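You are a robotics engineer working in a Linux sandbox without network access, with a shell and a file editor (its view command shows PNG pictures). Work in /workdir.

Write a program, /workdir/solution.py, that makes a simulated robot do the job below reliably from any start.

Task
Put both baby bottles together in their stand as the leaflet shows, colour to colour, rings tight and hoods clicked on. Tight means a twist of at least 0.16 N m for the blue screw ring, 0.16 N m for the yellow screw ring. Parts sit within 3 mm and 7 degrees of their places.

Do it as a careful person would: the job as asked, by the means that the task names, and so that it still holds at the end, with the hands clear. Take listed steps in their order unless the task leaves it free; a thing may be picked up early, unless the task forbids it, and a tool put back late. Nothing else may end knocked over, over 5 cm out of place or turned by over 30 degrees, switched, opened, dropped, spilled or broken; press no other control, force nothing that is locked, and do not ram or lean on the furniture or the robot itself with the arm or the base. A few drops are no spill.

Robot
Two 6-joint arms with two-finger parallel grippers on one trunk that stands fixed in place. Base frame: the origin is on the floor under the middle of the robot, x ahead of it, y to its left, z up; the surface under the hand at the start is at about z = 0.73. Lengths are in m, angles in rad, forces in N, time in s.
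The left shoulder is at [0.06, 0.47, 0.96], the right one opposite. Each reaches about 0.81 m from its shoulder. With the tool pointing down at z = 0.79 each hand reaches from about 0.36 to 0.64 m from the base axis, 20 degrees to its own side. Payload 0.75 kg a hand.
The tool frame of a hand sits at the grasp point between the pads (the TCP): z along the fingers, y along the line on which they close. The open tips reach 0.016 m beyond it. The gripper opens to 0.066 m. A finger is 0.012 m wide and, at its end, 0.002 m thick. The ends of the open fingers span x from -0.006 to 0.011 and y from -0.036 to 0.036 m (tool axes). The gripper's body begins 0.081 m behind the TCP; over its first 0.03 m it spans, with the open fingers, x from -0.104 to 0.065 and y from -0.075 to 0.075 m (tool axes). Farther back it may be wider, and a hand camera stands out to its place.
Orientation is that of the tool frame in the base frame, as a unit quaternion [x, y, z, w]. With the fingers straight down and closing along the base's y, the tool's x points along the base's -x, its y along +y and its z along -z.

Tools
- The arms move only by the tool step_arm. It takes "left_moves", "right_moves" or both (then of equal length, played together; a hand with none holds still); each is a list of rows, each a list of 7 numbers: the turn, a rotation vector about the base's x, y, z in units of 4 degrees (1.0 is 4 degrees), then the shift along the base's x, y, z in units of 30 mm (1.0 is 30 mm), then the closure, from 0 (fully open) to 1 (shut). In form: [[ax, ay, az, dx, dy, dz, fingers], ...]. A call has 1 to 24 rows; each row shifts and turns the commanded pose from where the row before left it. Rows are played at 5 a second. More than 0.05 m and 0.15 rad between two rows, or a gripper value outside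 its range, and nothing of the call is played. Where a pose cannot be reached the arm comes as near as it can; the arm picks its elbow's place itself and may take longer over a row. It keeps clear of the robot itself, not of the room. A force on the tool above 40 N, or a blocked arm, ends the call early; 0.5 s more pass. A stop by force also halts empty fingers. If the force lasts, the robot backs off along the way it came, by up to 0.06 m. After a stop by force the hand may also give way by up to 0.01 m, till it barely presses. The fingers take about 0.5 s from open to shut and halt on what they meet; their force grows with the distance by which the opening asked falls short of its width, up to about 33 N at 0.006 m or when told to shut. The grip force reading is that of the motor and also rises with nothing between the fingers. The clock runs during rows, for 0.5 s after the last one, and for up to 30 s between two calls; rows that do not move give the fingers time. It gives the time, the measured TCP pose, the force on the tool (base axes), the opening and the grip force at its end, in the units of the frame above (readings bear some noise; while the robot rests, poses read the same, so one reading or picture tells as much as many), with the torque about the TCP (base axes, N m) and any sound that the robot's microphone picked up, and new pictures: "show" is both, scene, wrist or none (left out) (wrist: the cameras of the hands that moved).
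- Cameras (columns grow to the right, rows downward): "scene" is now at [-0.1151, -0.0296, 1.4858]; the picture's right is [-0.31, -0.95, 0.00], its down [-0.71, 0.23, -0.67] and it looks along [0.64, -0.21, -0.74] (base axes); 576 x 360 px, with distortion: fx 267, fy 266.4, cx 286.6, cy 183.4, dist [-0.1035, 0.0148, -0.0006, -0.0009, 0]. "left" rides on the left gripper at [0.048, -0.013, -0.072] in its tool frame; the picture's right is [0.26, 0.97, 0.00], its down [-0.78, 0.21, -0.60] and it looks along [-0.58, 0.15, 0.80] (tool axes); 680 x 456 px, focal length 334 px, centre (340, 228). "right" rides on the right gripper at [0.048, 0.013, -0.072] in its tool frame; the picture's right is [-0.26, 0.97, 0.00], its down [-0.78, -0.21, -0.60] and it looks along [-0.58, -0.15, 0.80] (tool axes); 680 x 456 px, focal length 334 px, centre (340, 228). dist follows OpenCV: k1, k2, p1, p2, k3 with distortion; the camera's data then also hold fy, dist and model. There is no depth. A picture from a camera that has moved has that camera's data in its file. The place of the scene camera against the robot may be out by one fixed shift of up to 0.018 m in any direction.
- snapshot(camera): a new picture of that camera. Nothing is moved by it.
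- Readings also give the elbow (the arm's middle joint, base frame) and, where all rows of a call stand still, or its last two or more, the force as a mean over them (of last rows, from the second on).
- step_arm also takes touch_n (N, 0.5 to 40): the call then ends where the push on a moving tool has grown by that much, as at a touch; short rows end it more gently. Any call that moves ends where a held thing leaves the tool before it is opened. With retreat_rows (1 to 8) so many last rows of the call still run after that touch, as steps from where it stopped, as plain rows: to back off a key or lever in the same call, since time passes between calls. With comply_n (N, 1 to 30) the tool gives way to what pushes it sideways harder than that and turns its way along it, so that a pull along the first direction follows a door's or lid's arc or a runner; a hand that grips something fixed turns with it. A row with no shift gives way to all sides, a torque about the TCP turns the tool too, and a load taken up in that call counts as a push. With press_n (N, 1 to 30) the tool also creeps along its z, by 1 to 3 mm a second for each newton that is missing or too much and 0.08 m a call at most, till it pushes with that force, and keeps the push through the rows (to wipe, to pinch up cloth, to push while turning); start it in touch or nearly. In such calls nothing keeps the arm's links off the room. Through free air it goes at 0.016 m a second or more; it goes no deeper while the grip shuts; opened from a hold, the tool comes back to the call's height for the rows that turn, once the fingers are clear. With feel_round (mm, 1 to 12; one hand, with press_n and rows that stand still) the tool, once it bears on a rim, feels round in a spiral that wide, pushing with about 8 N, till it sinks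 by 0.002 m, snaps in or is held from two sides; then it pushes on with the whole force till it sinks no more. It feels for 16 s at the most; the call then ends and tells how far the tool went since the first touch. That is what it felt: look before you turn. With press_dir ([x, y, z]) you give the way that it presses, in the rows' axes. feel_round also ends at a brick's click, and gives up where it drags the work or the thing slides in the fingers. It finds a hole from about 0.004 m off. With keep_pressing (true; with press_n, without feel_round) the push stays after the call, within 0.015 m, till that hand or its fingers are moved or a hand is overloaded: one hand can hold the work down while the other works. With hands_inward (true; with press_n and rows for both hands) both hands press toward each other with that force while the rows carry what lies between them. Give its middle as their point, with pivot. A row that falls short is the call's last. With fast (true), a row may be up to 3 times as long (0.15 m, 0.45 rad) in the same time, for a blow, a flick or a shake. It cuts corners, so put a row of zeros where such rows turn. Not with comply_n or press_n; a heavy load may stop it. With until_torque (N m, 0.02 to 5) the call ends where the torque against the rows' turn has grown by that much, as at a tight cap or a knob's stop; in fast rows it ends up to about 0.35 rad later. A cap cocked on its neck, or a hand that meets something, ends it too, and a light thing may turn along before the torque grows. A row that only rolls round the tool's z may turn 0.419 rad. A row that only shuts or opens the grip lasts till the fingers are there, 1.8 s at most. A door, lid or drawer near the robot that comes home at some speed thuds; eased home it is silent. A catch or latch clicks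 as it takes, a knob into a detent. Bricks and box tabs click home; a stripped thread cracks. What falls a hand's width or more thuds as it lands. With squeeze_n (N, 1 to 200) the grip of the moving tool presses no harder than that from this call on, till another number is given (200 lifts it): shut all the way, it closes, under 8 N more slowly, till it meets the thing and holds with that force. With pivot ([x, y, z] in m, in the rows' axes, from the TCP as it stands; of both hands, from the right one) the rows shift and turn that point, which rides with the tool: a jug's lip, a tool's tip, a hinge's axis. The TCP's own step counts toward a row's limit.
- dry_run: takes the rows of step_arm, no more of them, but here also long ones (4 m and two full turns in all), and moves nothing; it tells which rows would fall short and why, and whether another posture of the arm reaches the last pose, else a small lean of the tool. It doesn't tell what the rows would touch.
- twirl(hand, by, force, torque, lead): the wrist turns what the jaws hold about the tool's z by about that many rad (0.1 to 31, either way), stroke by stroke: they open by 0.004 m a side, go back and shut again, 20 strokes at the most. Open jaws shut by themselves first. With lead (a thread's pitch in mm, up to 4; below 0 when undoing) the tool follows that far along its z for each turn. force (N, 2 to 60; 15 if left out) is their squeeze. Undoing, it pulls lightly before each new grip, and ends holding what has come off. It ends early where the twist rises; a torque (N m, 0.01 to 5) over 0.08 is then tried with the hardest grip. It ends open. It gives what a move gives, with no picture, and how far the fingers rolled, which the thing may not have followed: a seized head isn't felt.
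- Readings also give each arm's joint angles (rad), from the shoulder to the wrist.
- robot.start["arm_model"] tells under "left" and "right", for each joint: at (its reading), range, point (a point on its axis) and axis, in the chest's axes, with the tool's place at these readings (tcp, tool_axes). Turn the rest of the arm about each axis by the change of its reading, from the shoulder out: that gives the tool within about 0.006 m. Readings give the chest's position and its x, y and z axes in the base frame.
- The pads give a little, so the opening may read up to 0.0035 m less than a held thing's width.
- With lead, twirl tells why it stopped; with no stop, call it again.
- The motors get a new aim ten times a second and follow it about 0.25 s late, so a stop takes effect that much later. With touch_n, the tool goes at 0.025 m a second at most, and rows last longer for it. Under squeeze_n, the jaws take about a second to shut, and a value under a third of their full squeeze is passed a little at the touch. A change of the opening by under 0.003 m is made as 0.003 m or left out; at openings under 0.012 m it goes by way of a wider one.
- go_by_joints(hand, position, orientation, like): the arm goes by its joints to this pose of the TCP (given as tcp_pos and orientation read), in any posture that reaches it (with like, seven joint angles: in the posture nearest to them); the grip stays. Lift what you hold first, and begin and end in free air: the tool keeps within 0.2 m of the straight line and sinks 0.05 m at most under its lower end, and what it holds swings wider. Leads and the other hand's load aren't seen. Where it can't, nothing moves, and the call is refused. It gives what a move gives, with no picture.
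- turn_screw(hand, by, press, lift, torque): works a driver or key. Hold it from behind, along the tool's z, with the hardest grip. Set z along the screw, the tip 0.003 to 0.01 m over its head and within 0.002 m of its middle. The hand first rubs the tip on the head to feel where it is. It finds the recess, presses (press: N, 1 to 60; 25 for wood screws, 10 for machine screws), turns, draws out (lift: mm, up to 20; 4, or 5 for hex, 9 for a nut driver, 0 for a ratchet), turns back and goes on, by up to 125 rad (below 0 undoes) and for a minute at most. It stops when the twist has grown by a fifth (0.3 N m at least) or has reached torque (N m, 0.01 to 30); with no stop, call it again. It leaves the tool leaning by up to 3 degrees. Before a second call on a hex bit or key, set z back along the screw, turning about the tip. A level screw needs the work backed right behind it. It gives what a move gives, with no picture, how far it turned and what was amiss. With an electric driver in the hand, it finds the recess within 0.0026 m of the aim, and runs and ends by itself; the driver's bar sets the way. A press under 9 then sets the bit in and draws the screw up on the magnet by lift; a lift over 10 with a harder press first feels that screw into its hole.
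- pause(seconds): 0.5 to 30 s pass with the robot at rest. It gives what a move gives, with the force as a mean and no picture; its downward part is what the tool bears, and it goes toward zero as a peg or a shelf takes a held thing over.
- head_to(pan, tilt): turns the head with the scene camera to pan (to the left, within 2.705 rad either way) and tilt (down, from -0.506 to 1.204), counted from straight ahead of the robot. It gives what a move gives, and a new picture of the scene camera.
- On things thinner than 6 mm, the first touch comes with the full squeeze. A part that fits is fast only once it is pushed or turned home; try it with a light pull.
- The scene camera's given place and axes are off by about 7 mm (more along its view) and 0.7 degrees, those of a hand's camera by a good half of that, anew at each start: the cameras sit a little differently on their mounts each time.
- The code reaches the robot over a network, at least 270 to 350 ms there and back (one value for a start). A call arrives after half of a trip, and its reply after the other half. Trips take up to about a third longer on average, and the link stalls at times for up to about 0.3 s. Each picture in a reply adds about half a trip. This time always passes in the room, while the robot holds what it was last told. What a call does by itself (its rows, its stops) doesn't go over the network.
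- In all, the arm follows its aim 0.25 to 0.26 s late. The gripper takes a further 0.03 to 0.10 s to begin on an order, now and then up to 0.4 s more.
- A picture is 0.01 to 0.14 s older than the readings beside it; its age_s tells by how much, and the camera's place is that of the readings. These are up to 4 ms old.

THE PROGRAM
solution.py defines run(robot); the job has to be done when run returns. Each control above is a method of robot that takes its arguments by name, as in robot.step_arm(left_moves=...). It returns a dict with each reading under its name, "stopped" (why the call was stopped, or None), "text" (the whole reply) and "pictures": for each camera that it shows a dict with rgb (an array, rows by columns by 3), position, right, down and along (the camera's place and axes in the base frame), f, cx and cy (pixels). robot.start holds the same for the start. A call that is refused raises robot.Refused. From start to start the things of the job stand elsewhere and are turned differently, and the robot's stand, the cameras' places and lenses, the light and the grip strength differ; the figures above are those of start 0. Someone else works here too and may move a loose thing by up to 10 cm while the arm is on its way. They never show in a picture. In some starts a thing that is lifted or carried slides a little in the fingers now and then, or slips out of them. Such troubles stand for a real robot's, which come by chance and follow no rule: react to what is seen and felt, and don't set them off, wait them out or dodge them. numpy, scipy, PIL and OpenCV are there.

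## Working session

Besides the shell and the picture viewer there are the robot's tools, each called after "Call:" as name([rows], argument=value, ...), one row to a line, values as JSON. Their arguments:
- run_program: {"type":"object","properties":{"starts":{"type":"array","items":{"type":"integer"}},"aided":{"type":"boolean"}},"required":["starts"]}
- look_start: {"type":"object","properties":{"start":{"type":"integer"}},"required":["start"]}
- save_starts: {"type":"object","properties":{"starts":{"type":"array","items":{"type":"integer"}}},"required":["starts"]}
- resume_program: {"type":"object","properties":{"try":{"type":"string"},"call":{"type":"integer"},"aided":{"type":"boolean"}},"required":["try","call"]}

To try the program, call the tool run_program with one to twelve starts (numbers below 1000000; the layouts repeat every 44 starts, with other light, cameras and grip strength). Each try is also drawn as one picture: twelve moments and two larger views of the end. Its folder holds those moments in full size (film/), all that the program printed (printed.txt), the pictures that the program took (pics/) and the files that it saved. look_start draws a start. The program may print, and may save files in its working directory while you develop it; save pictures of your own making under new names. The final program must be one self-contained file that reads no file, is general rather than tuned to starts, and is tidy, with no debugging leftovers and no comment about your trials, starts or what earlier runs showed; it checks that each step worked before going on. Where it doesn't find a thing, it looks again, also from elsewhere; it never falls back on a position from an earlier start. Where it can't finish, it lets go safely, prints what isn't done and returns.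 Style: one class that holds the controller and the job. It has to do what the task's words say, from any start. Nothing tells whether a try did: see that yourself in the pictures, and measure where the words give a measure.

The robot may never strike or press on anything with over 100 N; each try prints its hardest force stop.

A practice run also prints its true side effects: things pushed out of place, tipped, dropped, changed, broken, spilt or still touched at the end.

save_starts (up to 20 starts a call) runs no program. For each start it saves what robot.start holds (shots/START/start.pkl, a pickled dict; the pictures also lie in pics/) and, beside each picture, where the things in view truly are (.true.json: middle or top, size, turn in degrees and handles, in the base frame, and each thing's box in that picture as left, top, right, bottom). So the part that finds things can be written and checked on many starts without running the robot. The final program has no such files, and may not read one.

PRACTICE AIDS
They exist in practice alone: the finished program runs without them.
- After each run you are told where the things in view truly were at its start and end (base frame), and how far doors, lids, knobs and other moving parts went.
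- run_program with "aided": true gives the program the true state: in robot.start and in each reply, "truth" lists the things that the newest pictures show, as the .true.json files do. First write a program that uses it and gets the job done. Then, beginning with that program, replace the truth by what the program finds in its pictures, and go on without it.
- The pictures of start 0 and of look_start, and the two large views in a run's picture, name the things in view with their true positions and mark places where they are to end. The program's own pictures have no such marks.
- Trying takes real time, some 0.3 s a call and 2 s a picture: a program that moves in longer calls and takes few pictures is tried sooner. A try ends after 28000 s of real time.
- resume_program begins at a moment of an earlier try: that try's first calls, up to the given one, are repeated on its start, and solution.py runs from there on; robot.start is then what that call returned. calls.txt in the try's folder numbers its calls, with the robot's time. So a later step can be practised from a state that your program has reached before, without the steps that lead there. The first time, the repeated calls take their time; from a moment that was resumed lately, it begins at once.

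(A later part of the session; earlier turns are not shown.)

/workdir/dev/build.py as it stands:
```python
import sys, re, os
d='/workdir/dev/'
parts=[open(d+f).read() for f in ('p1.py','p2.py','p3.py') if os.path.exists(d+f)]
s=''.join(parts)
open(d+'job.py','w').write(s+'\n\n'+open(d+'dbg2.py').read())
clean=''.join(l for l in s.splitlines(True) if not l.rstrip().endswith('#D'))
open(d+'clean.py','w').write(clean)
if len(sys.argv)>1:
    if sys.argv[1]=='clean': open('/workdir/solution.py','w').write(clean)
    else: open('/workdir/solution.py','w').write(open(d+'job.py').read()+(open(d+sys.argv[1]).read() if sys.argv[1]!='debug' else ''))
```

```bash
cd /workdir && python3 dev/build.py clean && md5sum solution.py dev/final_v1.py && wc -l dev/p1.py dev/p2.py dev/p3.py && cat dev/p3.py
```

```text
93220bc3d728f07868192c94e409ab29  solution.py
93220bc3d728f07868192c94e409ab29  dev/final_v1.py
  500 dev/p1.py
  465 dev/p2.py
  589 dev/p3.py
 1554 total

    def confirms(self, view, thing):
        """Whether the picture shows the thing in its place, or can't show it."""
        match = match_edges(view, thing, self.things, 4)
        self.note(f"      confirm {thing.name} {match and (match.confirmed, match.expected)}")  #D
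        return match is None or match.expected < 15 or match.confirmed > 0.45 * match.expected

    def find_stand(self, views, anywhere=False):
        """Fits the stand with all that stands in it, then each bottle in its socket; tells whether it was found."""
        stand, things = self.stand, self.things
        whole = make_thing("stand", "white", np.r_[stand.p[:2], BOARD_Z], stand.R)
        whole.pieces[1:1] = [(shape, shade, offset + SOCKET_AT[colour])
                             for colour, stack in self.stacks.items() for shape, shade, offset in stack.pieces]
        self.things = [self.board] + self.others(stand, *self.stacks.values(), *(arm.load for arm in self.arms.values()))
        share = self.refine(whole, views, [0.006, 0.006, 0.0005], 0.002)
        found = share > 0.58 or anywhere and self.search(whole, views, 0.55)
        self.things = things
        self.note(f"      stand {share:.2f} {found} moved {np.round((whole.p - stand.p) * 1000, 1)} yaw {np.degrees(turn_of(whole.R)[2]):.1f}")  #D
        if found:
            stand.p, stand.R = whole.p, about_z(turn_of(whole.R)[2])
            for colour, stack in self.stacks.items():
                stack.p, stack.R = stand.p + stand.R @ SOCKET_AT[colour], np.eye(3)
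                set_prior(stack, [0.0008, 0.0008, 0.0002], 0.001)
                self.fit(views, [stack], spans=(5, 3, 2))
        self.sketch(views[0], "stand")  #D
        self.sketch(views[-1], "stand")  #D
        return found

    def check_stand(self, views):
        if not self.find_stand(views):
            raise RuntimeError("the stand isn't where it was")

    def review(self):
        """Checks from the head that all things are where they were, and looks for those that aren't."""
        for hand in self.arms:
            self.park(hand)
        scene = self.scene_view()
        for part in self.loose:
            if self.knows(part) and not self.confirms(scene, part):
                self.forget(part)
        if not self.confirms(scene, self.stand):
            self.find_stand([scene], anywhere=True)
            self.check_stand(self.study(self.stand.p))
        missing = [part for part in self.loose if not self.knows(part)]
        self.search_missing([scene])
        self.note(f"   missing {[part.name for part in missing]}") if missing else None  #D
        for part in missing:
            self.forget(part)
        for part in missing:
            if not self.knows(part):
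                self.search_missing(self.study(np.r_[middle_of(part)[:2], BOARD_Z + 0.02]))

    def study(self, p, count=3):
        """Pictures of a place from several sides, by the nearer hand."""
        return self.look_around(min(self.arms, key=lambda hand: np.linalg.norm(SHOULDER[hand] - p)), [p] * count)

    def hunt(self, part, colour):
        """Looks for a missing part in its seat, then all over the table; tells whether it is in its seat."""
        if self.on_seat(part, colour, self.study(self.seat(part, colour))):
            return True
        for place in [np.array([x, y, BOARD_Z]) for y in (-0.1, -0.32, 0.12, -0.55, 0.35) for x in (0.28, 0.54)]:
            if not self.knows(part):
                self.search_missing(self.study(place, 2))
        if not self.knows(part):
            raise RuntimeError(f"the {part.name} wasn't found")
        return False

    # Planning

    def seat(self, part, colour):
        foot = self.stacks[colour].p if colour in self.stacks else self.stand.p + self.stand.R @ SOCKET_AT[colour]
        return foot + PARTS[part.kind].seat * UP

    def part_for(self, kind, colour):
        parts = [part for part in self.loose if part.kind == kind and part.colour in (colour, "tan")]
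        return max(parts, key=lambda part: (self.knows(part), part.p @ self.stand.R @ SOCKET_AT[colour]))

    def grips(self, part):
        """Each hand, grasp and hold for a part; from its foot's side the fingers can take it only where it is widest."""
        return [(hand, grasp_of(hold, lean), hold) for hand in self.arms for hold in map(HOLDS.get, PARTS[part.kind].holds)
                for lean in LEANS if abs(lean) < 1.5 or hold.width > 2 * part.shape.radius - 0.001]

    def held_grip(self, hand):
        """The grip that a hand has; fingers that came lower than planned are no reason to reject a place."""
        arm = self.arms[hand]
        return hand, raised(arm.grasp, max(0, arm.taken_at - arm.grasp[0][2])), arm.hold

    def efforts(self, grips, frame, obstacles):
        """For each grip of a part that has this pose, the least effort, and the pose spun about its axis for that."""
        costs, frames = np.full(len(grips), 3.0), [None] * len(grips)
        for turned in (spun(frame, spin) for spin in SPINS):
            for i, (hand, grasp, hold) in enumerate(grips):
                if turned[1][2] @ grasp[1][:, 2] < -0.2:
                    cost = hold.bother + self.effort(hand, compose(turned, grasp), 0.085, obstacles, costs[i] - hold.bother)
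                    if cost < costs[i]:
                        costs[i], frames[i] = cost, turned
        return np.where(costs < 3, costs, np.inf), frames

    def foresee(self, part):
        """What will stand in the way when it is this part's turn."""
        kinds = list(PARTS)[:list(PARTS).index(part.kind) + 1]
        towers = [make_thing("bottle", colour, self.stand.p + self.stand.R @ at) for colour, at in SOCKET_AT.items()]
        for tower in towers:
            tower.pieces = [(SHAPES[kind], tower.colour, PARTS[kind].seat * UP) for kind in kinds]
        return towers + [thing for thing in self.others(part) if thing.kind not in kinds[:-1]]

    def hemmed_in(self, part):
        """Whether a part can be gripped much better now than at its turn."""
        if part.shifted > 1 or not self.knows(part):
            return False
        now, later = (min(self.efforts(self.grips(part), (part.p, part.R), obstacles)[0])
                      for obstacles in (self.others(part), self.foresee(part)))
        return later > max(0.65, now + 0.2)

    def spots(self, part, lying):
        """Poses on free parts of the board, near both arms, in which to set a part down."""
        grid = [self.board.p + self.board.R @ (x, y, BOARD_Z - TABLE_Z) for x in np.linspace(-0.115, 0.115, 13)
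                for y in np.linspace(-0.245, 0.245, 25)]
        room = [min(distance_to(thing, np.array([p + 0.005 * UP])) for thing in self.others(part)) for p in grid]
        remote = [max(np.linalg.norm((p - shoulder)[:2]) for shoulder in SHOULDER.values()) for p in grid]
        order = np.argsort(np.array(remote) - 2 * np.minimum(room, 0.09))
        frames = []
        for i in order:
            if len(frames) < 18 and room[i] > 0.046 and all(np.linalg.norm(grid[i] - p) > 0.035 for p, _ in frames):
                frames.append((np.r_[grid[i][:2], BOARD_Z], np.eye(3)))
        for i in [i for i in order if lying and room[i] > 0.04 + part.shape.height / 2][:8:4]:
            for axes in (about_z(a) @ about_y(tilt) for tilt in PARTS[part.kind].rests if tilt < 3 for a in SPINS[::2]):
                foot = grid[i][:2] - axes[:2, 2] * part.shape.height / 2
                frames.append((np.r_[foot, BOARD_Z - (part.shape.hull @ axes[2]).min()], axes))
        return frames

    def plan(self, part, colour, early, holder=None):
        """The next move: a grip, the part's pose as it is picked up or put down, and whether that is its seat.

        A part goes by way of the board where no single grip serves well, or where it is too early for its seat."""
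        grips, seat = self.grips(part), self.seat(part, colour)
        count, around_seat = len(grips), self.others(part, self.stacks.get(colour))
        if holder:
            first = np.r_[np.full(count, np.inf), 0]
            grips.append(self.held_grip(holder))
        else:
            first, starts = self.efforts(grips, (part.p, part.R), around_seat if part.p[2] > 0.8 else self.others(part))
        onward, ends = self.efforts(grips, (seat, np.eye(3)), around_seat)
        onward[[hold.bother > 0 for _, _, hold in grips]] = np.inf
        rest = onward + (np.inf if early else 0)
        if min(first + rest) > RELAY_EFFORT + 0.6:
            lying = not any(cost < 1.5 and tilt_of(grasp[1]) > 2.1 for cost, (_, grasp, _) in zip(first, grips))
            obstacles = self.others(part) + (self.foresee(part)[:2] if early else [])
            tables = [self.efforts(grips, spot, obstacles) for spot in self.spots(part, lying)]
            for costs, frames in tables * 2:
                detour = costs + RELAY_EFFORT + min((costs + onward)[:count])
                ends = [new if better else old for new, old, better in zip(frames, ends, detour < rest)]
                rest, onward = np.minimum(rest, detour), np.minimum(onward, detour)
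        i = np.argmin(first + rest)
        if first[i] + rest[i] == np.inf:
            raise RuntimeError(f"no grip brings the {part.name} to its place")
        self.note(f"   plan {part.name}->{colour} {grips[i][0]} lean {np.pi - tilt_of(grips[i][1][1]):.2f} low {grips[i][2].low} cost {first[i]:.2f}+{rest[i]:.2f} from {np.round(part.p, 3)} to {np.round(ends[i][0], 3)} tilt {tilt_of(ends[i][1]):.2f} early {early}")  #D
        return grips[i], (ends if holder else starts)[i], ends[i][0] is seat

    def plan_stroke(self, stack):
        """The hand, the grasp, the first heading and the span in degrees that turn a ring farthest with the least lean."""
        strokes = []
        for hand in self.arms:
            spins = bearing(hand, stack.p) + np.radians(np.arange(13, -14, -1) * ROW_TURN)
            for lean in np.arange(0, 0.85, 0.1):
                grasp = grasp_of(HOLDS["collar"], lean)
                costs = np.array([self.effort(hand, compose((stack.p + RING_HOME * UP, about_z(spin)), grasp), 0.04,
                                              self.others(stack), lean ** 2 + 0.55) for spin in spins])
                able = np.flatnonzero(costs < np.inf)
                for run in np.split(able, np.flatnonzero(np.diff(able) > 1) + 1):
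                    if len(run) > 6:
                        strokes.append((2 * lean ** 2 + 7 / len(run), hand, grasp, spins[run[0]], ROW_TURN * (len(run) - 1)))
        if not strokes:
            raise RuntimeError("no hand can turn the ring")
        return min(strokes, key=lambda stroke: stroke[0])[1:]

    # Handling

    def lower(self, hand, pose, height, beyond=0.0, lag=0.0047):
        """Comes down to a pose from that far above it in short stages; tells whether the hand kept up within the lag."""
        stages = [raised(pose, h) for h in np.linspace(height, 0.002, 2 + int(height / 0.014))]
        for above, below in zip(stages, stages[1:]):
            self.follow(hand, self.line(hand, below, 0.003, above))
            miss = self.trim(hand, below, gain=0)
            self.note(f"      lower {(below[0][2] - pose[0][2]) * 1000:.0f} miss {np.round(miss * 1000, 1)} F {self.reading[hand + '_ft_force']} w {self.reading[hand + '_gripper_width']}")  #D
            if miss[2] < -lag:
                return False
            self.trim(hand, below, gain=0.6 if miss[2] > -0.55 * lag else 0)
        self.follow(hand, self.line(hand, raised(pose, -beyond), 0.003, stages[-1]), rest=1)
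        self.note(f"      lowered miss {np.round((pose[0] - self.tool(hand)[0]) * 1000, 1)} F {self.reading[hand + '_ft_force']} w {self.reading[hand + '_gripper_width']}")  #D
        return True

    def rise(self, hand, height):
        self.follow(hand, self.line(hand, raised(self.tool(hand), height), 0.008), rest=1)

    def let_go(self, hand):
        """Takes the weight off the hand, opens it and lifts it clear of what it held."""
        arm, tool = self.arms[hand], self.tool(hand)
        part, arm.load = arm.load, None
        self.follow(hand, self.line(hand, tool))
        self.grip(hand, 0.0)
        if part:
            (part.p, part.R), part.squash = compose(tool, invert(arm.grasp)), np.ones(3)
            self.rise(hand, highest(part) + 0.04 - tool[0][2])

    def holds(self, hand):
        return self.reading[hand + "_gripper_width"] > 0.3 * self.arms[hand].hold.width

    def inspect(self, hand):
        """Measures how the held part sits in the fingers; gives the picture."""
        arm, view = self.arms[hand], self.hand_view(hand)
        part, kind, tool = arm.load, PARTS[arm.load.kind], self.tool(hand, view.q)
        if not self.holds(hand):
            raise RuntimeError(f"the {part.name} slipped out of the fingers")
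        if part.kind in SOFT:
            dent = max(0, arm.hold.width - self.reading[hand + "_gripper_width"] - 0.0004)
            part.squash[1] = 1 - min(dent, 0.006) / HOLDS[kind.holds[0]].width
        share = 0.0
        for slide, swing in ((0, 0), (0.005, 0), (0, 2.5), (0, -2.5), (0.01, 0), (0.016, 0), (0.023, 0)):
            if share < 0.8:
                part.p, part.R = raised(compose((tool[0], tool[1] @ about_y(swing * kind.sway)), invert(arm.grasp)), -slide)
                fitted = self.refine(part, [view], [0.003, 0.0005, 0.003], [0.004, kind.sway])
                if not share or fitted > share + 0.05:
                    share, best = fitted, (part.p, part.R)
        part.p, part.R = best
        self.note(f"      held {share:.2f} w {self.reading[hand + '_gripper_width']} foot {np.round(invert(arm.grasp)[0] * 1000, 1)} -> {np.round(compose(invert(tool), (part.p, part.R))[0] * 1000, 1)} axis {np.round(arm.grasp[1][2], 3)} -> {np.round(tool[1].T @ part.R[:, 2], 3)}")  #D
        self.sketch(view, "held", part)  #D
        if share < 0.58:
            raise RuntimeError(f"the {part.name} isn't seen clearly in the fingers")
        arm.grasp, view.held = compose(invert((part.p, part.R)), tool), [SimpleNamespace(**vars(part))]
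        return view

    def check_hold(self, hand):
        arm = self.arms[hand]
        if arm.grasp[0][2] - arm.taken_at > PARTS[arm.load.kind].slack:
            raise RuntimeError(f"the {arm.load.name} slid in the fingers")

    def confirm_near(self, thing, views):
        """Corrects the pose of a thing that should be about where it was."""
        before, flat = (thing.p, thing.R), tilt_of(thing.R) < 0.03
        share = self.refine(thing, views, [0.005, 0.005, 0.0005] if flat else 0.004, 0.002 if flat else 0.05)
        self.note(f"      near {thing.name} {share:.2f} moved {np.round((thing.p - before[0]) * 1000, 1)}")  #D
        self.sketch(views[-1], "near")  #D
        if share < 0.5:
            thing.p, thing.R = before
< truncated lines 253-323 >
...ote(f"      lined up {height} {np.round(miss * 1000, 1)} tilt {tilt_of(part.R):.3f} {self.true_offset(part, colour)}")  #D
            return np.linalg.norm(miss[:2]) < within and abs(miss[2]) < 0.0033 and tilt_of(part.R) < tilt

        def hover(height, within):
            self.settle(hand, pose(height), invert(arm.grasp)[0], within)
            views.append(self.inspect(hand))
            return self.find_stand(views[-4:])

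        views = self.look_beside(hand, pose(kind.clear))
        self.check_hold(hand)
        seen = self.find_stand(views)
        self.travel(hand, pose(kind.clear + 0.024))
        if not hover(kind.clear, 0.004) and not seen:
            self.check_stand(views[-1:])
        for aim in kind.aims:
            aside = about_z(bearing(hand, part.p))[:, :2] @ aim / 1000
            for _ in range(3):
                hover(kind.gap, kind.within)
                if lined_up(kind.gap, 1.5 * kind.within, 0.05):
                    break
            sunk = self.lower(hand, pose(0), kind.gap, 0.0015)
            if sunk and (part.kind == "ring" or self.inspect(hand) and lined_up(0, 0.005, 0.12)):
                self.let_go(hand)
                return self.on_seat(part, colour, [self.hand_view(hand)]) or self.on_seat(part, colour, self.study(part.p))
            self.rise(hand, 0.012)
            views.clear()
        self.rise(hand, kind.clear)
        raise RuntimeError(f"the {part.name} didn't go into its seat")

    def on_seat(self, part, colour, views):
        """Whether the pictures show the part in its seat; if so, it joins that bottle."""
        self.forget(part)
        self.things.append(part)
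        part.p, part.R = self.seat(part, colour), np.eye(3)
        self.find_stand(views)
        part.p = seat = self.seat(part, colour)
        share = self.refine(part, views, 0.0015, 0.05)
        miss = part.p - seat
        self.note(f"   on seat {share:.2f} {np.round(miss * 1000, 1)} tilt {tilt_of(part.R):.3f} {self.true_offset(part, colour)}")  #D
        self.sketch(views[0], "seat")  #D
        if share < 0.65 or np.linalg.norm(miss[:2]) > 0.0028 or abs(miss[2]) > 0.003 or tilt_of(part.R) > 0.07:
            self.forget(part)
            if len(views) > 1:
                self.search_askew(part, seat, views)
            return False
        self.loose = [other for other in self.loose if other is not part]
        if part.kind == "bottle":
            part.p, part.R = np.r_[middle_of(part)[:2], BOARD_Z + SOCKET_AT[colour][2]], np.eye(3)
            self.stacks[colour] = part
        else:
            self.stacks[colour].pieces.append((part.shape, part.colour, PARTS[part.kind].seat * UP))
            self.forget(part)
        return True

    def search_askew(self, part, seat, views):
        """Looks for a part that hangs crooked on its seat."""
        fits = []
        for axes in [np.eye(3)] + [about_z(a) @ about_y(tilt) for tilt in (0.3, 0.65, 1.0) for a in SPINS[::3]]:
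            part.p, part.R = seat + 0.01 * (UP - axes[:, 2]) + 0.003 * UP, axes
            set_prior(part, 0.008, 0.25)
            fits.append((*self.fit(views, [part], (0.015,), (12, 8, 5, 3, 2)), part.p, part.R))
        share, part.p, part.R = max(fits, key=lambda fit: fit[0])
        self.note(f"   askew {share:.2f} {np.round((part.p - seat) * 1000, 1)} tilt {tilt_of(part.R):.3f}")  #D
        if share > 0.6:
            self.things.append(part)

    # The steps

    def next_part(self, kind, colour):
        """The part to handle now, its bottle's colour, and whether it is only to be moved out of a tight corner."""
        queue = [(self.part_for(*step), step[1], step != (kind, colour)) for step in ORDER[ORDER.index((kind, colour)):]]
        return next((entry for entry in queue if entry[0].kind != kind and self.hemmed_in(entry[0])), queue[0])

    def mount(self, kind, colour):
        """Brings a part to its seat; first moves aside the parts that would be out of reach later."""
        for _ in range(8):
            self.review()
            for part in self.loose:
                if part.kind == kind and part.colour in (colour, "tan") and not self.knows(part) and self.hunt(part, colour):
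                    return
            part, bottle, early = self.next_part(kind, colour)
            part.shifted += early
            if (tilt_of(part.R) > 0.03 or self.near_edge(part.p)) and self.locate(part, self.study(middle_of(part))) < 0.55:
                self.forget(part)
                continue
            (hand, grasp, hold), (part.p, part.R), _ = self.plan(part, bottle, early)
            self.make_way_for(hand)
            self.pick(part, hand, grasp, hold)
            _, frame, seated = self.plan(part, bottle, early, hand)
            if not seated:
                self.set_aside(hand, frame)
                part.shifted += early
            elif self.deliver(hand, colour, frame[1]):
                return
        raise RuntimeError(f"the {colour} bottle's {kind} isn't in its place")

    def ring_is_down(self, stack, views):
        self.check_stand(views)
        shape, colour, offset = stack.pieces.pop()
        ring = make_thing("ring", colour, stack.p + offset)
        share = self.refine(ring, views, [0.0005, 0.0005, 0.002], 0.002)
        stack.pieces.append((shape, colour, offset))
        self.note(f"   ring {share:.2f} height {offset[2] * 1000:.1f} -> {(ring.p[2] - stack.p[2]) * 1000:.1f} {self.true_ring(colour)}")  #D
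        return share < 0.55 or ring.p[2] - stack.p[2] < RING_HOME + 0.0042

    def feel_thread(self, hand, thread, by):
        """Judges the last move of a ring and sets the way to turn it; tells whether it will go no tighter.

        A ring stalls where the twist nears what the bottle's foot can hold under the push. If it does so before the check,
        it has jammed: it is backed off and run down afresh, as long as it lets itself be."""
        push, twist = self.reading[hand + "_ft_force"][2], thread.way * self.reading[hand + "_ft_torque"][2]
        checked = thread.turned - by > CHECK_AT - 12
        if thread.way > 0 and thread.turned < FLANGE_FROM + 1 and not thread.stalls:
            thread.running.append(twist)
        thread.twist = twist - np.median(thread.running)
        stalled = thread.twist > (np.clip(0.0075 * push - 0.05, 0.05, TWIST) if thread.way > 0 else TWIST / 2)
        thread.turned -= thread.way * stalled * (min(by, 30) if thread.way > 0 else by)
        thread.stalls = stalled * (thread.stalls + 1)
        if thread.way < 0 and thread.stalls > 12:
            thread.way, thread.stalls, thread.jams = 1, 0, MOST_JAMS
        elif thread.way < 0 and thread.turned < thread.back_to + 12:
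            thread.way = 1
        elif thread.way > 0 and thread.twist > 1.1 * TWIST:
            thread.jams += not checked
            if checked or thread.jams > MOST_JAMS:
                return True
            print(f"The ring jams before {thread.turned + min(by, 30):.0f} degrees and is backed off.")
            thread.way, thread.stalls, thread.back_to = -1, 0, thread.turned - 150
        return False

    def stroke(self, hand, thread, pose, span):
        """Turns the gripped ring over the span at most; gives the angle at which it ended and whether the ring is tight.

        On the teat's flange it turns briskly and with few stops, for there a creeping ring is prone to jam."""
        way, press, tight = thread.way, 18.0, False
        at, end = (0, span)[::way]
        thread.turned -= way  # A degree is lost in the pads.
        path = [self.joints_for(hand, pose(at, thread.turned, -0.0015))]
        self.follow(hand, path * 3, press=press * np.arange(1, 4) / 3)
        while abs(end - at) > 1 and thread.way == way and not tight:
            stops = [stop for stop in (FLANGE_FROM, CHECK_AT, thread.turned + 70) if stop > thread.turned + 12]
            goal = stops[0] if way > 0 else thread.back_to
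            if thread.turned < FLANGE_FROM - 12 and way > 0 and not thread.stalls:
                end, wanted, pace = min(end, at + goal - thread.turned), RUNNING_PUSH, 1
            else:
                wanted, pace = FIRM_PUSH + thread.stalls, 2
            by = min(abs(goal - thread.turned), abs(end - at), 25 if thread.stalls else span)
            force = self.reading[hand + "_ft_force"]
            press = max(3, press + min(0.8 * (wanted - force[2]), MOST_FORCE - np.linalg.norm(force)))
            path = [self.joints_for(hand, pose(at + angle, thread.turned + angle, -0.0015))
                    for angle in way * np.linspace(0, by, 1 + int(np.ceil(by / (pace * ROW_TURN) - 0.01)))]
            at, thread.turned = at + way * by, thread.turned + way * by
            self.follow(hand, path, press=press, fast=pace > 1)
            tight = self.feel_thread(hand, thread, by)
            self.note(f"      turn {way * by:.0f} F {force} -> {self.reading[hand + '_ft_force']} T {self.reading[hand + '_ft_torque']} want {wanted:.0f} press {press:.0f} count {thread.turned:.0f} rise {thread.twist:.2f} stalls {thread.stalls}")  #D
        self.follow(hand, path[-1:] * 3, press=press * np.array([2, 1, 0]) / 3)
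        return at, tight

    def tighten(self, colour):
        """Screws a ring down stroke by stroke, always about the same axis, so that the stand doesn't wander."""
        self.review()
        stack, thread = self.stacks[colour], self.threads[colour]
        hand, grasp, heading, span = self.plan_stroke(stack)
        self.note(f"   stroke {hand} lean {np.pi - tilt_of(grasp[1]):.2f} heading {heading:.2f} span {span:.0f}")  #D

        def pose(angle, turned, above=0.0):
            return compose((foot + (ring_height(turned) + above) * UP, about_z(heading - np.radians(angle))), grasp)

        foot = stack.p
        self.make_way_for(hand)
        self.check_stand(self.look_beside(hand, pose(span / 2, CHECK_AT, 0.06)))
        foot, at, tight = stack.p, 30, False
        self.travel(hand, pose(at, thread.turned, 0.05))
        self.settle(hand, pose(at, thread.turned, 0.024), within=0.004)
        while not tight and thread.turned < CHECK_AT + 500:
            first = 0 if thread.way > 0 else span
            angles = np.linspace(at, first, 1 + round(abs(first - at) / ROW_TURN))
            self.follow(hand, [self.joints_for(hand, pose(angle, thread.turned, 0.024)) for angle in angles])
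            self.check_stand([self.hand_view(hand)])
            self.note(f"   count {thread.turned:.0f} off {np.round((stack.p - foot) * 1000, 1)} {self.true_ring(colour)}")  #D
            if np.linalg.norm((stack.p - foot)[:2]) > 0.004:
                foot = stack.p
            self.settle(hand, pose(first, thread.turned), within=0.0012, level=0.0016)
            self.close_on(hand, HOLDS["collar"], pose(first, thread.turned), UP, 3)
            at, tight = self.stroke(hand, thread, pose, span)
            stack.pieces[-1] = (*stack.pieces[-1][:2], ring_height(thread.turned) * UP)
            self.grip(hand, 0.0)
            self.rise(hand, 0.055 if tight else 0.02)
        if not (tight and self.ring_is_down(stack, [self.hand_view(hand)])):
            raise RuntimeError(f"the {colour} ring isn't tight")
        state = "tight" if thread.jams <= MOST_JAMS else "stuck, perhaps short of its seat,"
        print(f"The {colour} ring is {state} after some {thread.turned:.0f} degrees; its twist has grown by {thread.twist:.2f} N m.")

    def click(self, colour):
        """Presses on a hood's top with the shut fingers till it is heard to snap."""
        self.review()
        stack = self.stacks[colour]
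        grips = [(hand, grasp_of(HOLDS["top"], lean), HOLDS["top"]) for hand in self.arms for lean in np.arange(0, 0.85, 0.1)]
        costs, frames = self.efforts(grips, (stack.p + stack.pieces[-1][2], np.eye(3)), self.others(stack))
        if min(costs) == np.inf:
            raise RuntimeError(f"no hand can press the {colour} hood")
        (hand, grasp, _), (_, axes) = grips[np.argmin(costs)], frames[np.argmin(costs)]
        self.make_way_for(hand)
        self.travel(hand, raised(compose((stack.p + stack.pieces[-1][2], axes), grasp), 0.035))
        self.check_stand([self.hand_view(hand)])
        pose = compose((stack.p + stack.pieces[-1][2], axes), grasp)
        self.grip(hand, 1.0, squeeze_n=200)
        self.settle(hand, raised(pose, 0.008))
        self.lower(hand, pose, 0.008)
        q, force = self.joints_for(hand, pose), 0.0
        while "snap" not in self.sounds and force < 36:
            force += 6
            self.follow(hand, [q] * 3, press=force - np.array([4, 2, 0]))
            self.note(f"      press {force} F {self.reading[hand + '_ft_force']} p {np.round((self.tool(hand)[0] - pose[0]) * 1000, 1)}")  #D
        self.follow(hand, [q] * 4, press=force * np.arange(3, -1, -1) / 4)
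        self.rise(hand, 0.04)
        self.grip(hand, 0.0)
        if "snap" not in self.sounds:
            raise RuntimeError(f"the {colour} hood didn't click")
        print(f"The {colour} hood has clicked on.")
        self.check_stand([self.hand_view(hand)])

    # The job

    def back_off(self):
        """Sets down what the hands carry, opens them and takes them out of the way."""
        for hand, arm in self.arms.items():
            if arm.load and not self.holds(hand):
                arm.load.squash = np.ones(3)
                self.forget(arm.load)
                arm.load = None
            if arm.load:
                self.unload(hand)
            elif arm.closure:
                self.let_go(hand)
        for hand in self.arms:
            self.park(hand)

    def attempt(self, step, *arguments):
        for failures in range(8):
            try:
                if failures:
                    self.back_off()
                return step(*arguments)
            except (RuntimeError, ValueError, self.robot.Refused) as trouble:
                print(f"Trouble: {trouble}")
                self.note(f"  !! {trouble} t={self.reading['t']} calls={self.calls}")  #D
        raise RuntimeError("it failed again and again")

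    def run(self):
        steps = [("look at the table", self.survey)]
        for kind, colour in ORDER:
            steps.append((f"put the {kind} for the {colour} socket in place", self.mount, kind, colour))
            if kind == "ring":
                steps.append((f"tighten the {colour} ring", self.tighten, colour))
            if kind == "hood":
                steps.append((f"click the {colour} hood on", self.click, colour))
        try:
            while steps:
                self.checkpoint(steps)  #D
                self.attempt(*steps[0][1:])
                steps.pop(0)
        except RuntimeError:
            print("Not done: " + "; ".join(step[0] for step in steps))
        try:
            self.attempt(self.back_off)
        except RuntimeError:
            print("Not done: clear the hands")
        if not steps:
            print("Both bottles are together in the stand.")


def run(robot):
    BottleJob(robot).run()
```

```bash
cd /workdir && cat dev/x_g.py dev/x_l.py dev/r_l5.py; cat tmp/ed.py; cat dev/build.py
```

```text
def rebuild(robot, COL='blue'):
    """State from the truth, for a start at a ring's tightening."""
    J = BottleJob(robot); J.calls = 0
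    scene = J.scene_view(); T = J.truth
    def find(kind, colour, p=0): return _true(J, kind, colour, p)
    b, s = find('board', ''), find('stand', '')
    bb, yb = np.array(find('bottle', 'blue')['centre']), np.array(find('bottle', 'yellow')['centre'])
    J.find_board(scene)
    J.stand.p = np.r_[(bb + yb)[:2] / 2, BOARD_Z]; J.things = [J.board, J.stand]
    loose = []
    for col, c in (('blue', bb), ('yellow', yb)):
        st = make_thing('bottle', col, np.r_[c[:2], 0.748]); J.stacks[col] = st; J.things.append(st)
        st.pieces.append((SHAPES['teat'], 'tan', PARTS['teat'].seat * UP))
        for kind in ('ring', 'hood'):
            t = find(kind, col)
            if t['centre'][2] > 0.8: st.pieces.append((SHAPES[kind], col, (t['foot_top_z'][0] - 0.748) * UP))
            else: loose.append(make_thing(kind, col, np.r_[t['centre'][:2], t['foot_top_z'][0]]))
    J.loose = loose; J.things += loose
    hand, grasp, heading, span = J.plan_stroke(J.stacks[COL])
    side = 1 if hand == 'left' else -1
    places = np.column_stack([np.resize([0.05, -0.04, 0.1], 9), side * np.linspace(0.24, -0.08, 9), np.full(9, 0.03)])
    views = J.look_around(hand, J.board.p + places)
    keep = list(J.things); J.calibrate([scene] + views, (0.035, 0.012)); J.things = keep; J.calibrate([scene] + views, ()); J.things = keep
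    J.scene_error = scene.error
    J.find_stand(views[-4:])
    return J

def harness(J, COL='blue', total=0):
    stack = J.stacks[COL]
    hand, grasp, heading, span = J.plan_stroke(stack)
    X = SimpleNamespace(J=J, hand=hand, at=30, span=span, total=total, rel=None, yaw=None, foot=stack.p, spin=0, press=0, log=[])
    print('stroke', hand, round(np.pi - tilt_of(grasp[1]), 2), span)
    X.pose = lambda a, above=0.0, d=0: compose((X.foot + (ring_height(X.total + d) + above) * UP, about_z(heading - np.radians(a))), grasp)
    def rel(expect=0):
        J.truth = J.reading['truth']; a, b = _true(J, 'ring', COL, 0), _true(J, 'bottle', COL, 0); t = _true(J, 'teat', '', np.array(a['centre']))
        r = (a['yaw'] - b['yaw']) % 360
        if X.rel is not None: X.total += (X.rel - r - expect / 2 + 180) % 360 - 180 + expect / 2
        X.spin = 0 if X.yaw is None else (X.yaw - b['yaw'] + 180) % 360 - 180
        X.rel, X.yaw = r, b['yaw']
        return f"total {X.total:.0f} spin {X.spin:.0f} tb {(t['yaw'] - b['yaw']) % 360:.0f} t{b['tilt']}{a['tilt']}{t['tilt']} ring {a['centre']} teat {t['centre']} bottle {b['centre'][:2]}"
    def angle():
        R = J.tool(hand)[1] @ grasp[1].T
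        return (np.degrees(heading - np.arctan2(R[1, 0], R[0, 0])) - X.at + 180) % 360 - 180 + X.at
    def grip(a, look=True):
        J.follow(hand, [J.joints_for(hand, X.pose(k, 0.024)) for k in np.linspace(X.at, a, 1 + round(abs(a - X.at) / ROW_TURN))]); X.at = a
        if look:
            J.check_stand([J.hand_view(hand)]); J.note('look ' + rel())
            if np.linalg.norm((stack.p - X.foot)[:2]) > 0.004: X.foot = stack.p
        J.settle(hand, X.pose(a), within=0.0012, level=0.0016)
        J.grip(hand, 1.0, squeeze_n=200); rel(); X.press = 0
    def push(wanted):
        if not X.press:
            J.follow(hand, [J.joints_for(hand, X.pose(X.at, -0.0015))] * 3, press=18 * np.arange(1, 4) / 3); X.press = 18
        F = J.reading[hand + '_ft_force']
        X.press = max(3, X.press + min(0.8 * (wanted - F[2]), MOST_FORCE - np.linalg.norm(F)))
    def move(by, wanted=31, pace=2, **kw):
        push(wanted); before, X.stopped = X.total, False
        path = [J.joints_for(hand, X.pose(X.at + a, -0.0015, a)) for a in np.linspace(0, by, 1 + int(np.ceil(abs(by) / pace / ROW_TURN - .01)))]
        a0 = X.at; X.at += by
        try: J.follow(hand, path, press=X.press, fast=pace > 1, **kw)
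        except RuntimeError as e:
            X.stopped = str(e)[29:45]; X.at = angle(); X.press = 0
        X.F, X.T = J.reading[hand + '_ft_force'], J.reading[hand + '_ft_torque']
        text = f"  by {by:.0f} ({a0:.0f}->{angle():.0f}) {X.stopped or ''} from {before:.0f} {rel(by)} F {X.F} T {X.T[2]}"
        J.note(text); return text
    def release():
        if X.press: J.follow(hand, [J.joints_for(hand, X.pose(X.at, -0.0015))] * 3, press=X.press * np.array([2, 1, 0]) / 3)
        J.grip(hand, 0.0); J.rise(hand, 0.02); X.press = 0
        stack.pieces[-1] = (*stack.pieces[-1][:2], ring_height(X.total) * UP)
    def begin():
        J.check_stand(J.look_beside(hand, X.pose(span / 2, 0.06))); X.foot = stack.p
        J.travel(hand, X.pose(30, 0.05)); J.settle(hand, X.pose(30, 0.024), within=0.004)
    X.grip, X.move, X.release, X.begin, X.look = grip, move, release, begin, rel
    return X
def reload(robot, f='/workdir/runs/067_start102/state690.pkl', at=19, total=715, COL='blue'):
    state, foot, _, _ = pickle.load(open(f, 'rb'))
    J = BottleJob(robot); aims = {h: a.aim for h, a in J.arms.items()}; J.__dict__.update(state); J.calls = 0
    for h, a in J.arms.items(): a.aim = aims[h]; a.closure = 0.0
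    X = harness(J, COL, total); X.foot, X.at = foot, at
    return J, X
def say(t): print(t.split(' tb')[0], t[t.index(' tb'):t.index(' ring')], t[t.index(' F '):], flush=True)
def light(X, by, press, pace=1, up=0.0, **kw):
    """A turn with this commanded push."""
    J, hand = X.J, X.hand
    J.follow(hand, [J.joints_for(hand, X.pose(X.at, up))] * 3, press=np.linspace(X.press, press, 4)[1:]); X.press = press
    before = X.total
    path = [J.joints_for(hand, X.pose(X.at + a, up, a)) for a in np.linspace(0, by, 1 + int(np.ceil(abs(by) / pace / ROW_TURN - .01)))]
    X.at += by
    J.follow(hand, path, press=press, fast=pace > 1, **kw)
    X.F, X.T = J.reading[hand + '_ft_force'], J.reading[hand + '_ft_torque']
    text = f"  by {by:.0f} press {press} from {before:.0f} {X.look(by)} F {X.F} T {X.T[2]}"
    J.note(text); say(text)
def run(robot):
    import time
    t0 = time.time()
    J, X = reload(robot); hand = X.hand
    stack = J.stacks['blue']; _, grasp, heading, span = J.plan_stroke(stack); lean = np.pi - tilt_of(grasp[1])
    def quiet(by, press, **kw):
        before = X.total
        if press != X.press: J.follow(hand, [J.joints_for(hand, X.pose(X.at))] * 2, press=np.linspace(X.press, press, 3)[1:]); X.press = press
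        path = [J.joints_for(hand, X.pose(X.at + a, 0, a)) for a in np.linspace(0, by, 1 + int(np.ceil(abs(by) / ROW_TURN - .01)))[1:]]
        X.at += by; J.follow(hand, path, press=press); X.text = X.look(by)
        return X.total - before
    def test(name):
        X.grip(70, False); d = quiet(-15, 25)
        print(f't{time.time() - t0:.0f} test after {name}: moved {d:.0f}', X.text, J.reading[hand + '_ft_torque'][2], flush=True)
        if abs(d) < 5: X.release()
        return abs(d) >= 5
    def relock():
        way = 1
        for n in range(70):
            if X.total > 728: way = -1
            if X.total < 706: way = 1
            d = quiet(2.0 * way, (9, 9, 22, 22)[n % 4])
            if abs(X.spin) >= 1 and abs(d) < 1:
                d = quiet(6 * way, 12)
                if abs(d) < 3:
                    print(f'  caught at {X.total:.0f} going {way} after {n}'); d = quiet(-15 * way, 27); print('    back', d)
                    if abs(d) < 5: X.release(); return True
            if not 15 < X.at < 125: X.release(); X.grip(70, False)
        print('  no lock'); return None
    def tp(low, depth=0.006, above=0.0, d=(0, 0), a=70, tilt=(0, 0)):
        hold = SimpleNamespace(low=low, depth=depth)
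        return compose((X.foot + (0.1058 + above) * UP + np.r_[d, 0], turn(np.r_[tilt, 0]) @ about_z(heading - np.radians(a))), grasp_of(hold, lean))
    circle = [np.array([np.cos(a), np.sin(a)]) for a in np.arange(0, 13, 0.8)]
    def press_top():
        J.rise(hand, 0.03); J.grip(hand, 1.0, squeeze_n=200); J.settle(hand, tp(0.0495, 0, 0.006)); q = J.joints_for(hand, tp(0.0495, 0))
        J.follow(hand, [q] * 10, press=np.r_[0, 5, 10, 15, 20, 25, 25, 25, 10, 0]); J.rise(hand, 0.02); J.grip(hand, 0.0)
    def nipple():
        J.rise(hand, 0.01); J.settle(hand, tp(0.036)); print('   w', J.grip(hand, 1.0, squeeze_n=15))
        J.follow(hand, [J.joints_for(hand, tp(0.036, d=0.006 * c)) for c in circle] + [J.joints_for(hand, tp(0.036))] * 2, press=6); J.grip(hand, 0.0); J.rise(hand, 0.01)
    def dome():
        J.settle(hand, tp(0.0195)); print('   w', J.grip(hand, 1.0, squeeze_n=30), X.look())
        for a, press in ((100, 0), (70, 0), (100, 15), (70, 15)):
            J.follow(hand, [J.joints_for(hand, tp(0.0195, a=k)) for k in np.linspace(170 - a, a, 5)], press=press); print('   dome', a, press, X.look())
        J.follow(hand, [J.joints_for(hand, tp(0.0195, d=0.007 * c)) for c in circle] + [J.joints_for(hand, tp(0.0195))] * 2, press=12); J.grip(hand, 0.0); J.rise(hand, 0.02)
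    def rock():
        X.grip(110, False); quiet(-1, 25)
        def tilted(a, c):
            p, R = X.pose(a); T = turn(np.r_[0.07 * c, 0]); centre = X.foot + 0.05 * UP
            return centre + T @ (p - centre), T @ R
        J.follow(hand, [J.joints_for(hand, tilted(110 - 4 * k, c)) for k, c in enumerate(circle)] + [J.joints_for(hand, X.pose(44))] * 2, press=23)
        X.at = 44; print('   rock', X.look(-30)); X.release()
    def drop():
        X.grip(70, False); J.rise(hand, 0.008); J.grip(hand, 0.0); J.rise(hand, 0.012)
    moves = [dome, nipple, rock]
    X.look(); locked = not test('nothing')
    while time.time() - t0 < 1000:
        if not locked:
            locked = relock(); continue
        for m in list(moves):
            try:
                m(); print('  ', m.__name__, X.look())
                J.follow(hand, J.line(hand, X.pose(70, 0.024))); X.at = 70; J.find_stand([J.hand_view(hand)], True)
                if np.linalg.norm((stack.p - X.foot)[:2]) > 0.004: X.foot = stack.p
            except RuntimeError as e:
                print('  ', m.__name__, e); X.press = 0; J.grip(hand, 0.0); J.rise(hand, 0.02); X.at = 70
            if test(m.__name__):
                moves.remove(m); moves.insert(0, m); locked = False; break
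        else: break
def sub(f,a,b):
    s=open(f).read(); assert s.count(a)==1,(f,a,s.count(a)); open(f,'w').write(s.replace(a,b))
def between(f,a,b,new):
    s=open(f).read(); assert s.count(a)==1,(f,a,s.count(a)); i=s.index(a); j=s.index(b,i); open(f,'w').write(s[:i]+new+s[j:])
p1,p2,p3='/workdir/dev/p1.py','/workdir/dev/p2.py','/workdir/dev/p3.py'
import sys, re, os
d='/workdir/dev/'
parts=[open(d+f).read() for f in ('p1.py','p2.py','p3.py') if os.path.exists(d+f)]
s=''.join(parts)
open(d+'job.py','w').write(s+'\n\n'+open(d+'dbg2.py').read())
clean=''.join(l for l in s.splitlines(True) if not l.rstrip().endswith('#D'))
open(d+'clean.py','w').write(clean)
if len(sys.argv)>1:
    if sys.argv[1]=='clean': open('/workdir/solution.py','w').write(clean)
    else: open('/workdir/solution.py','w').write(open(d+'job.py').read()+(open(d+sys.argv[1]).read() if sys.argv[1]!='debug' else ''))
```

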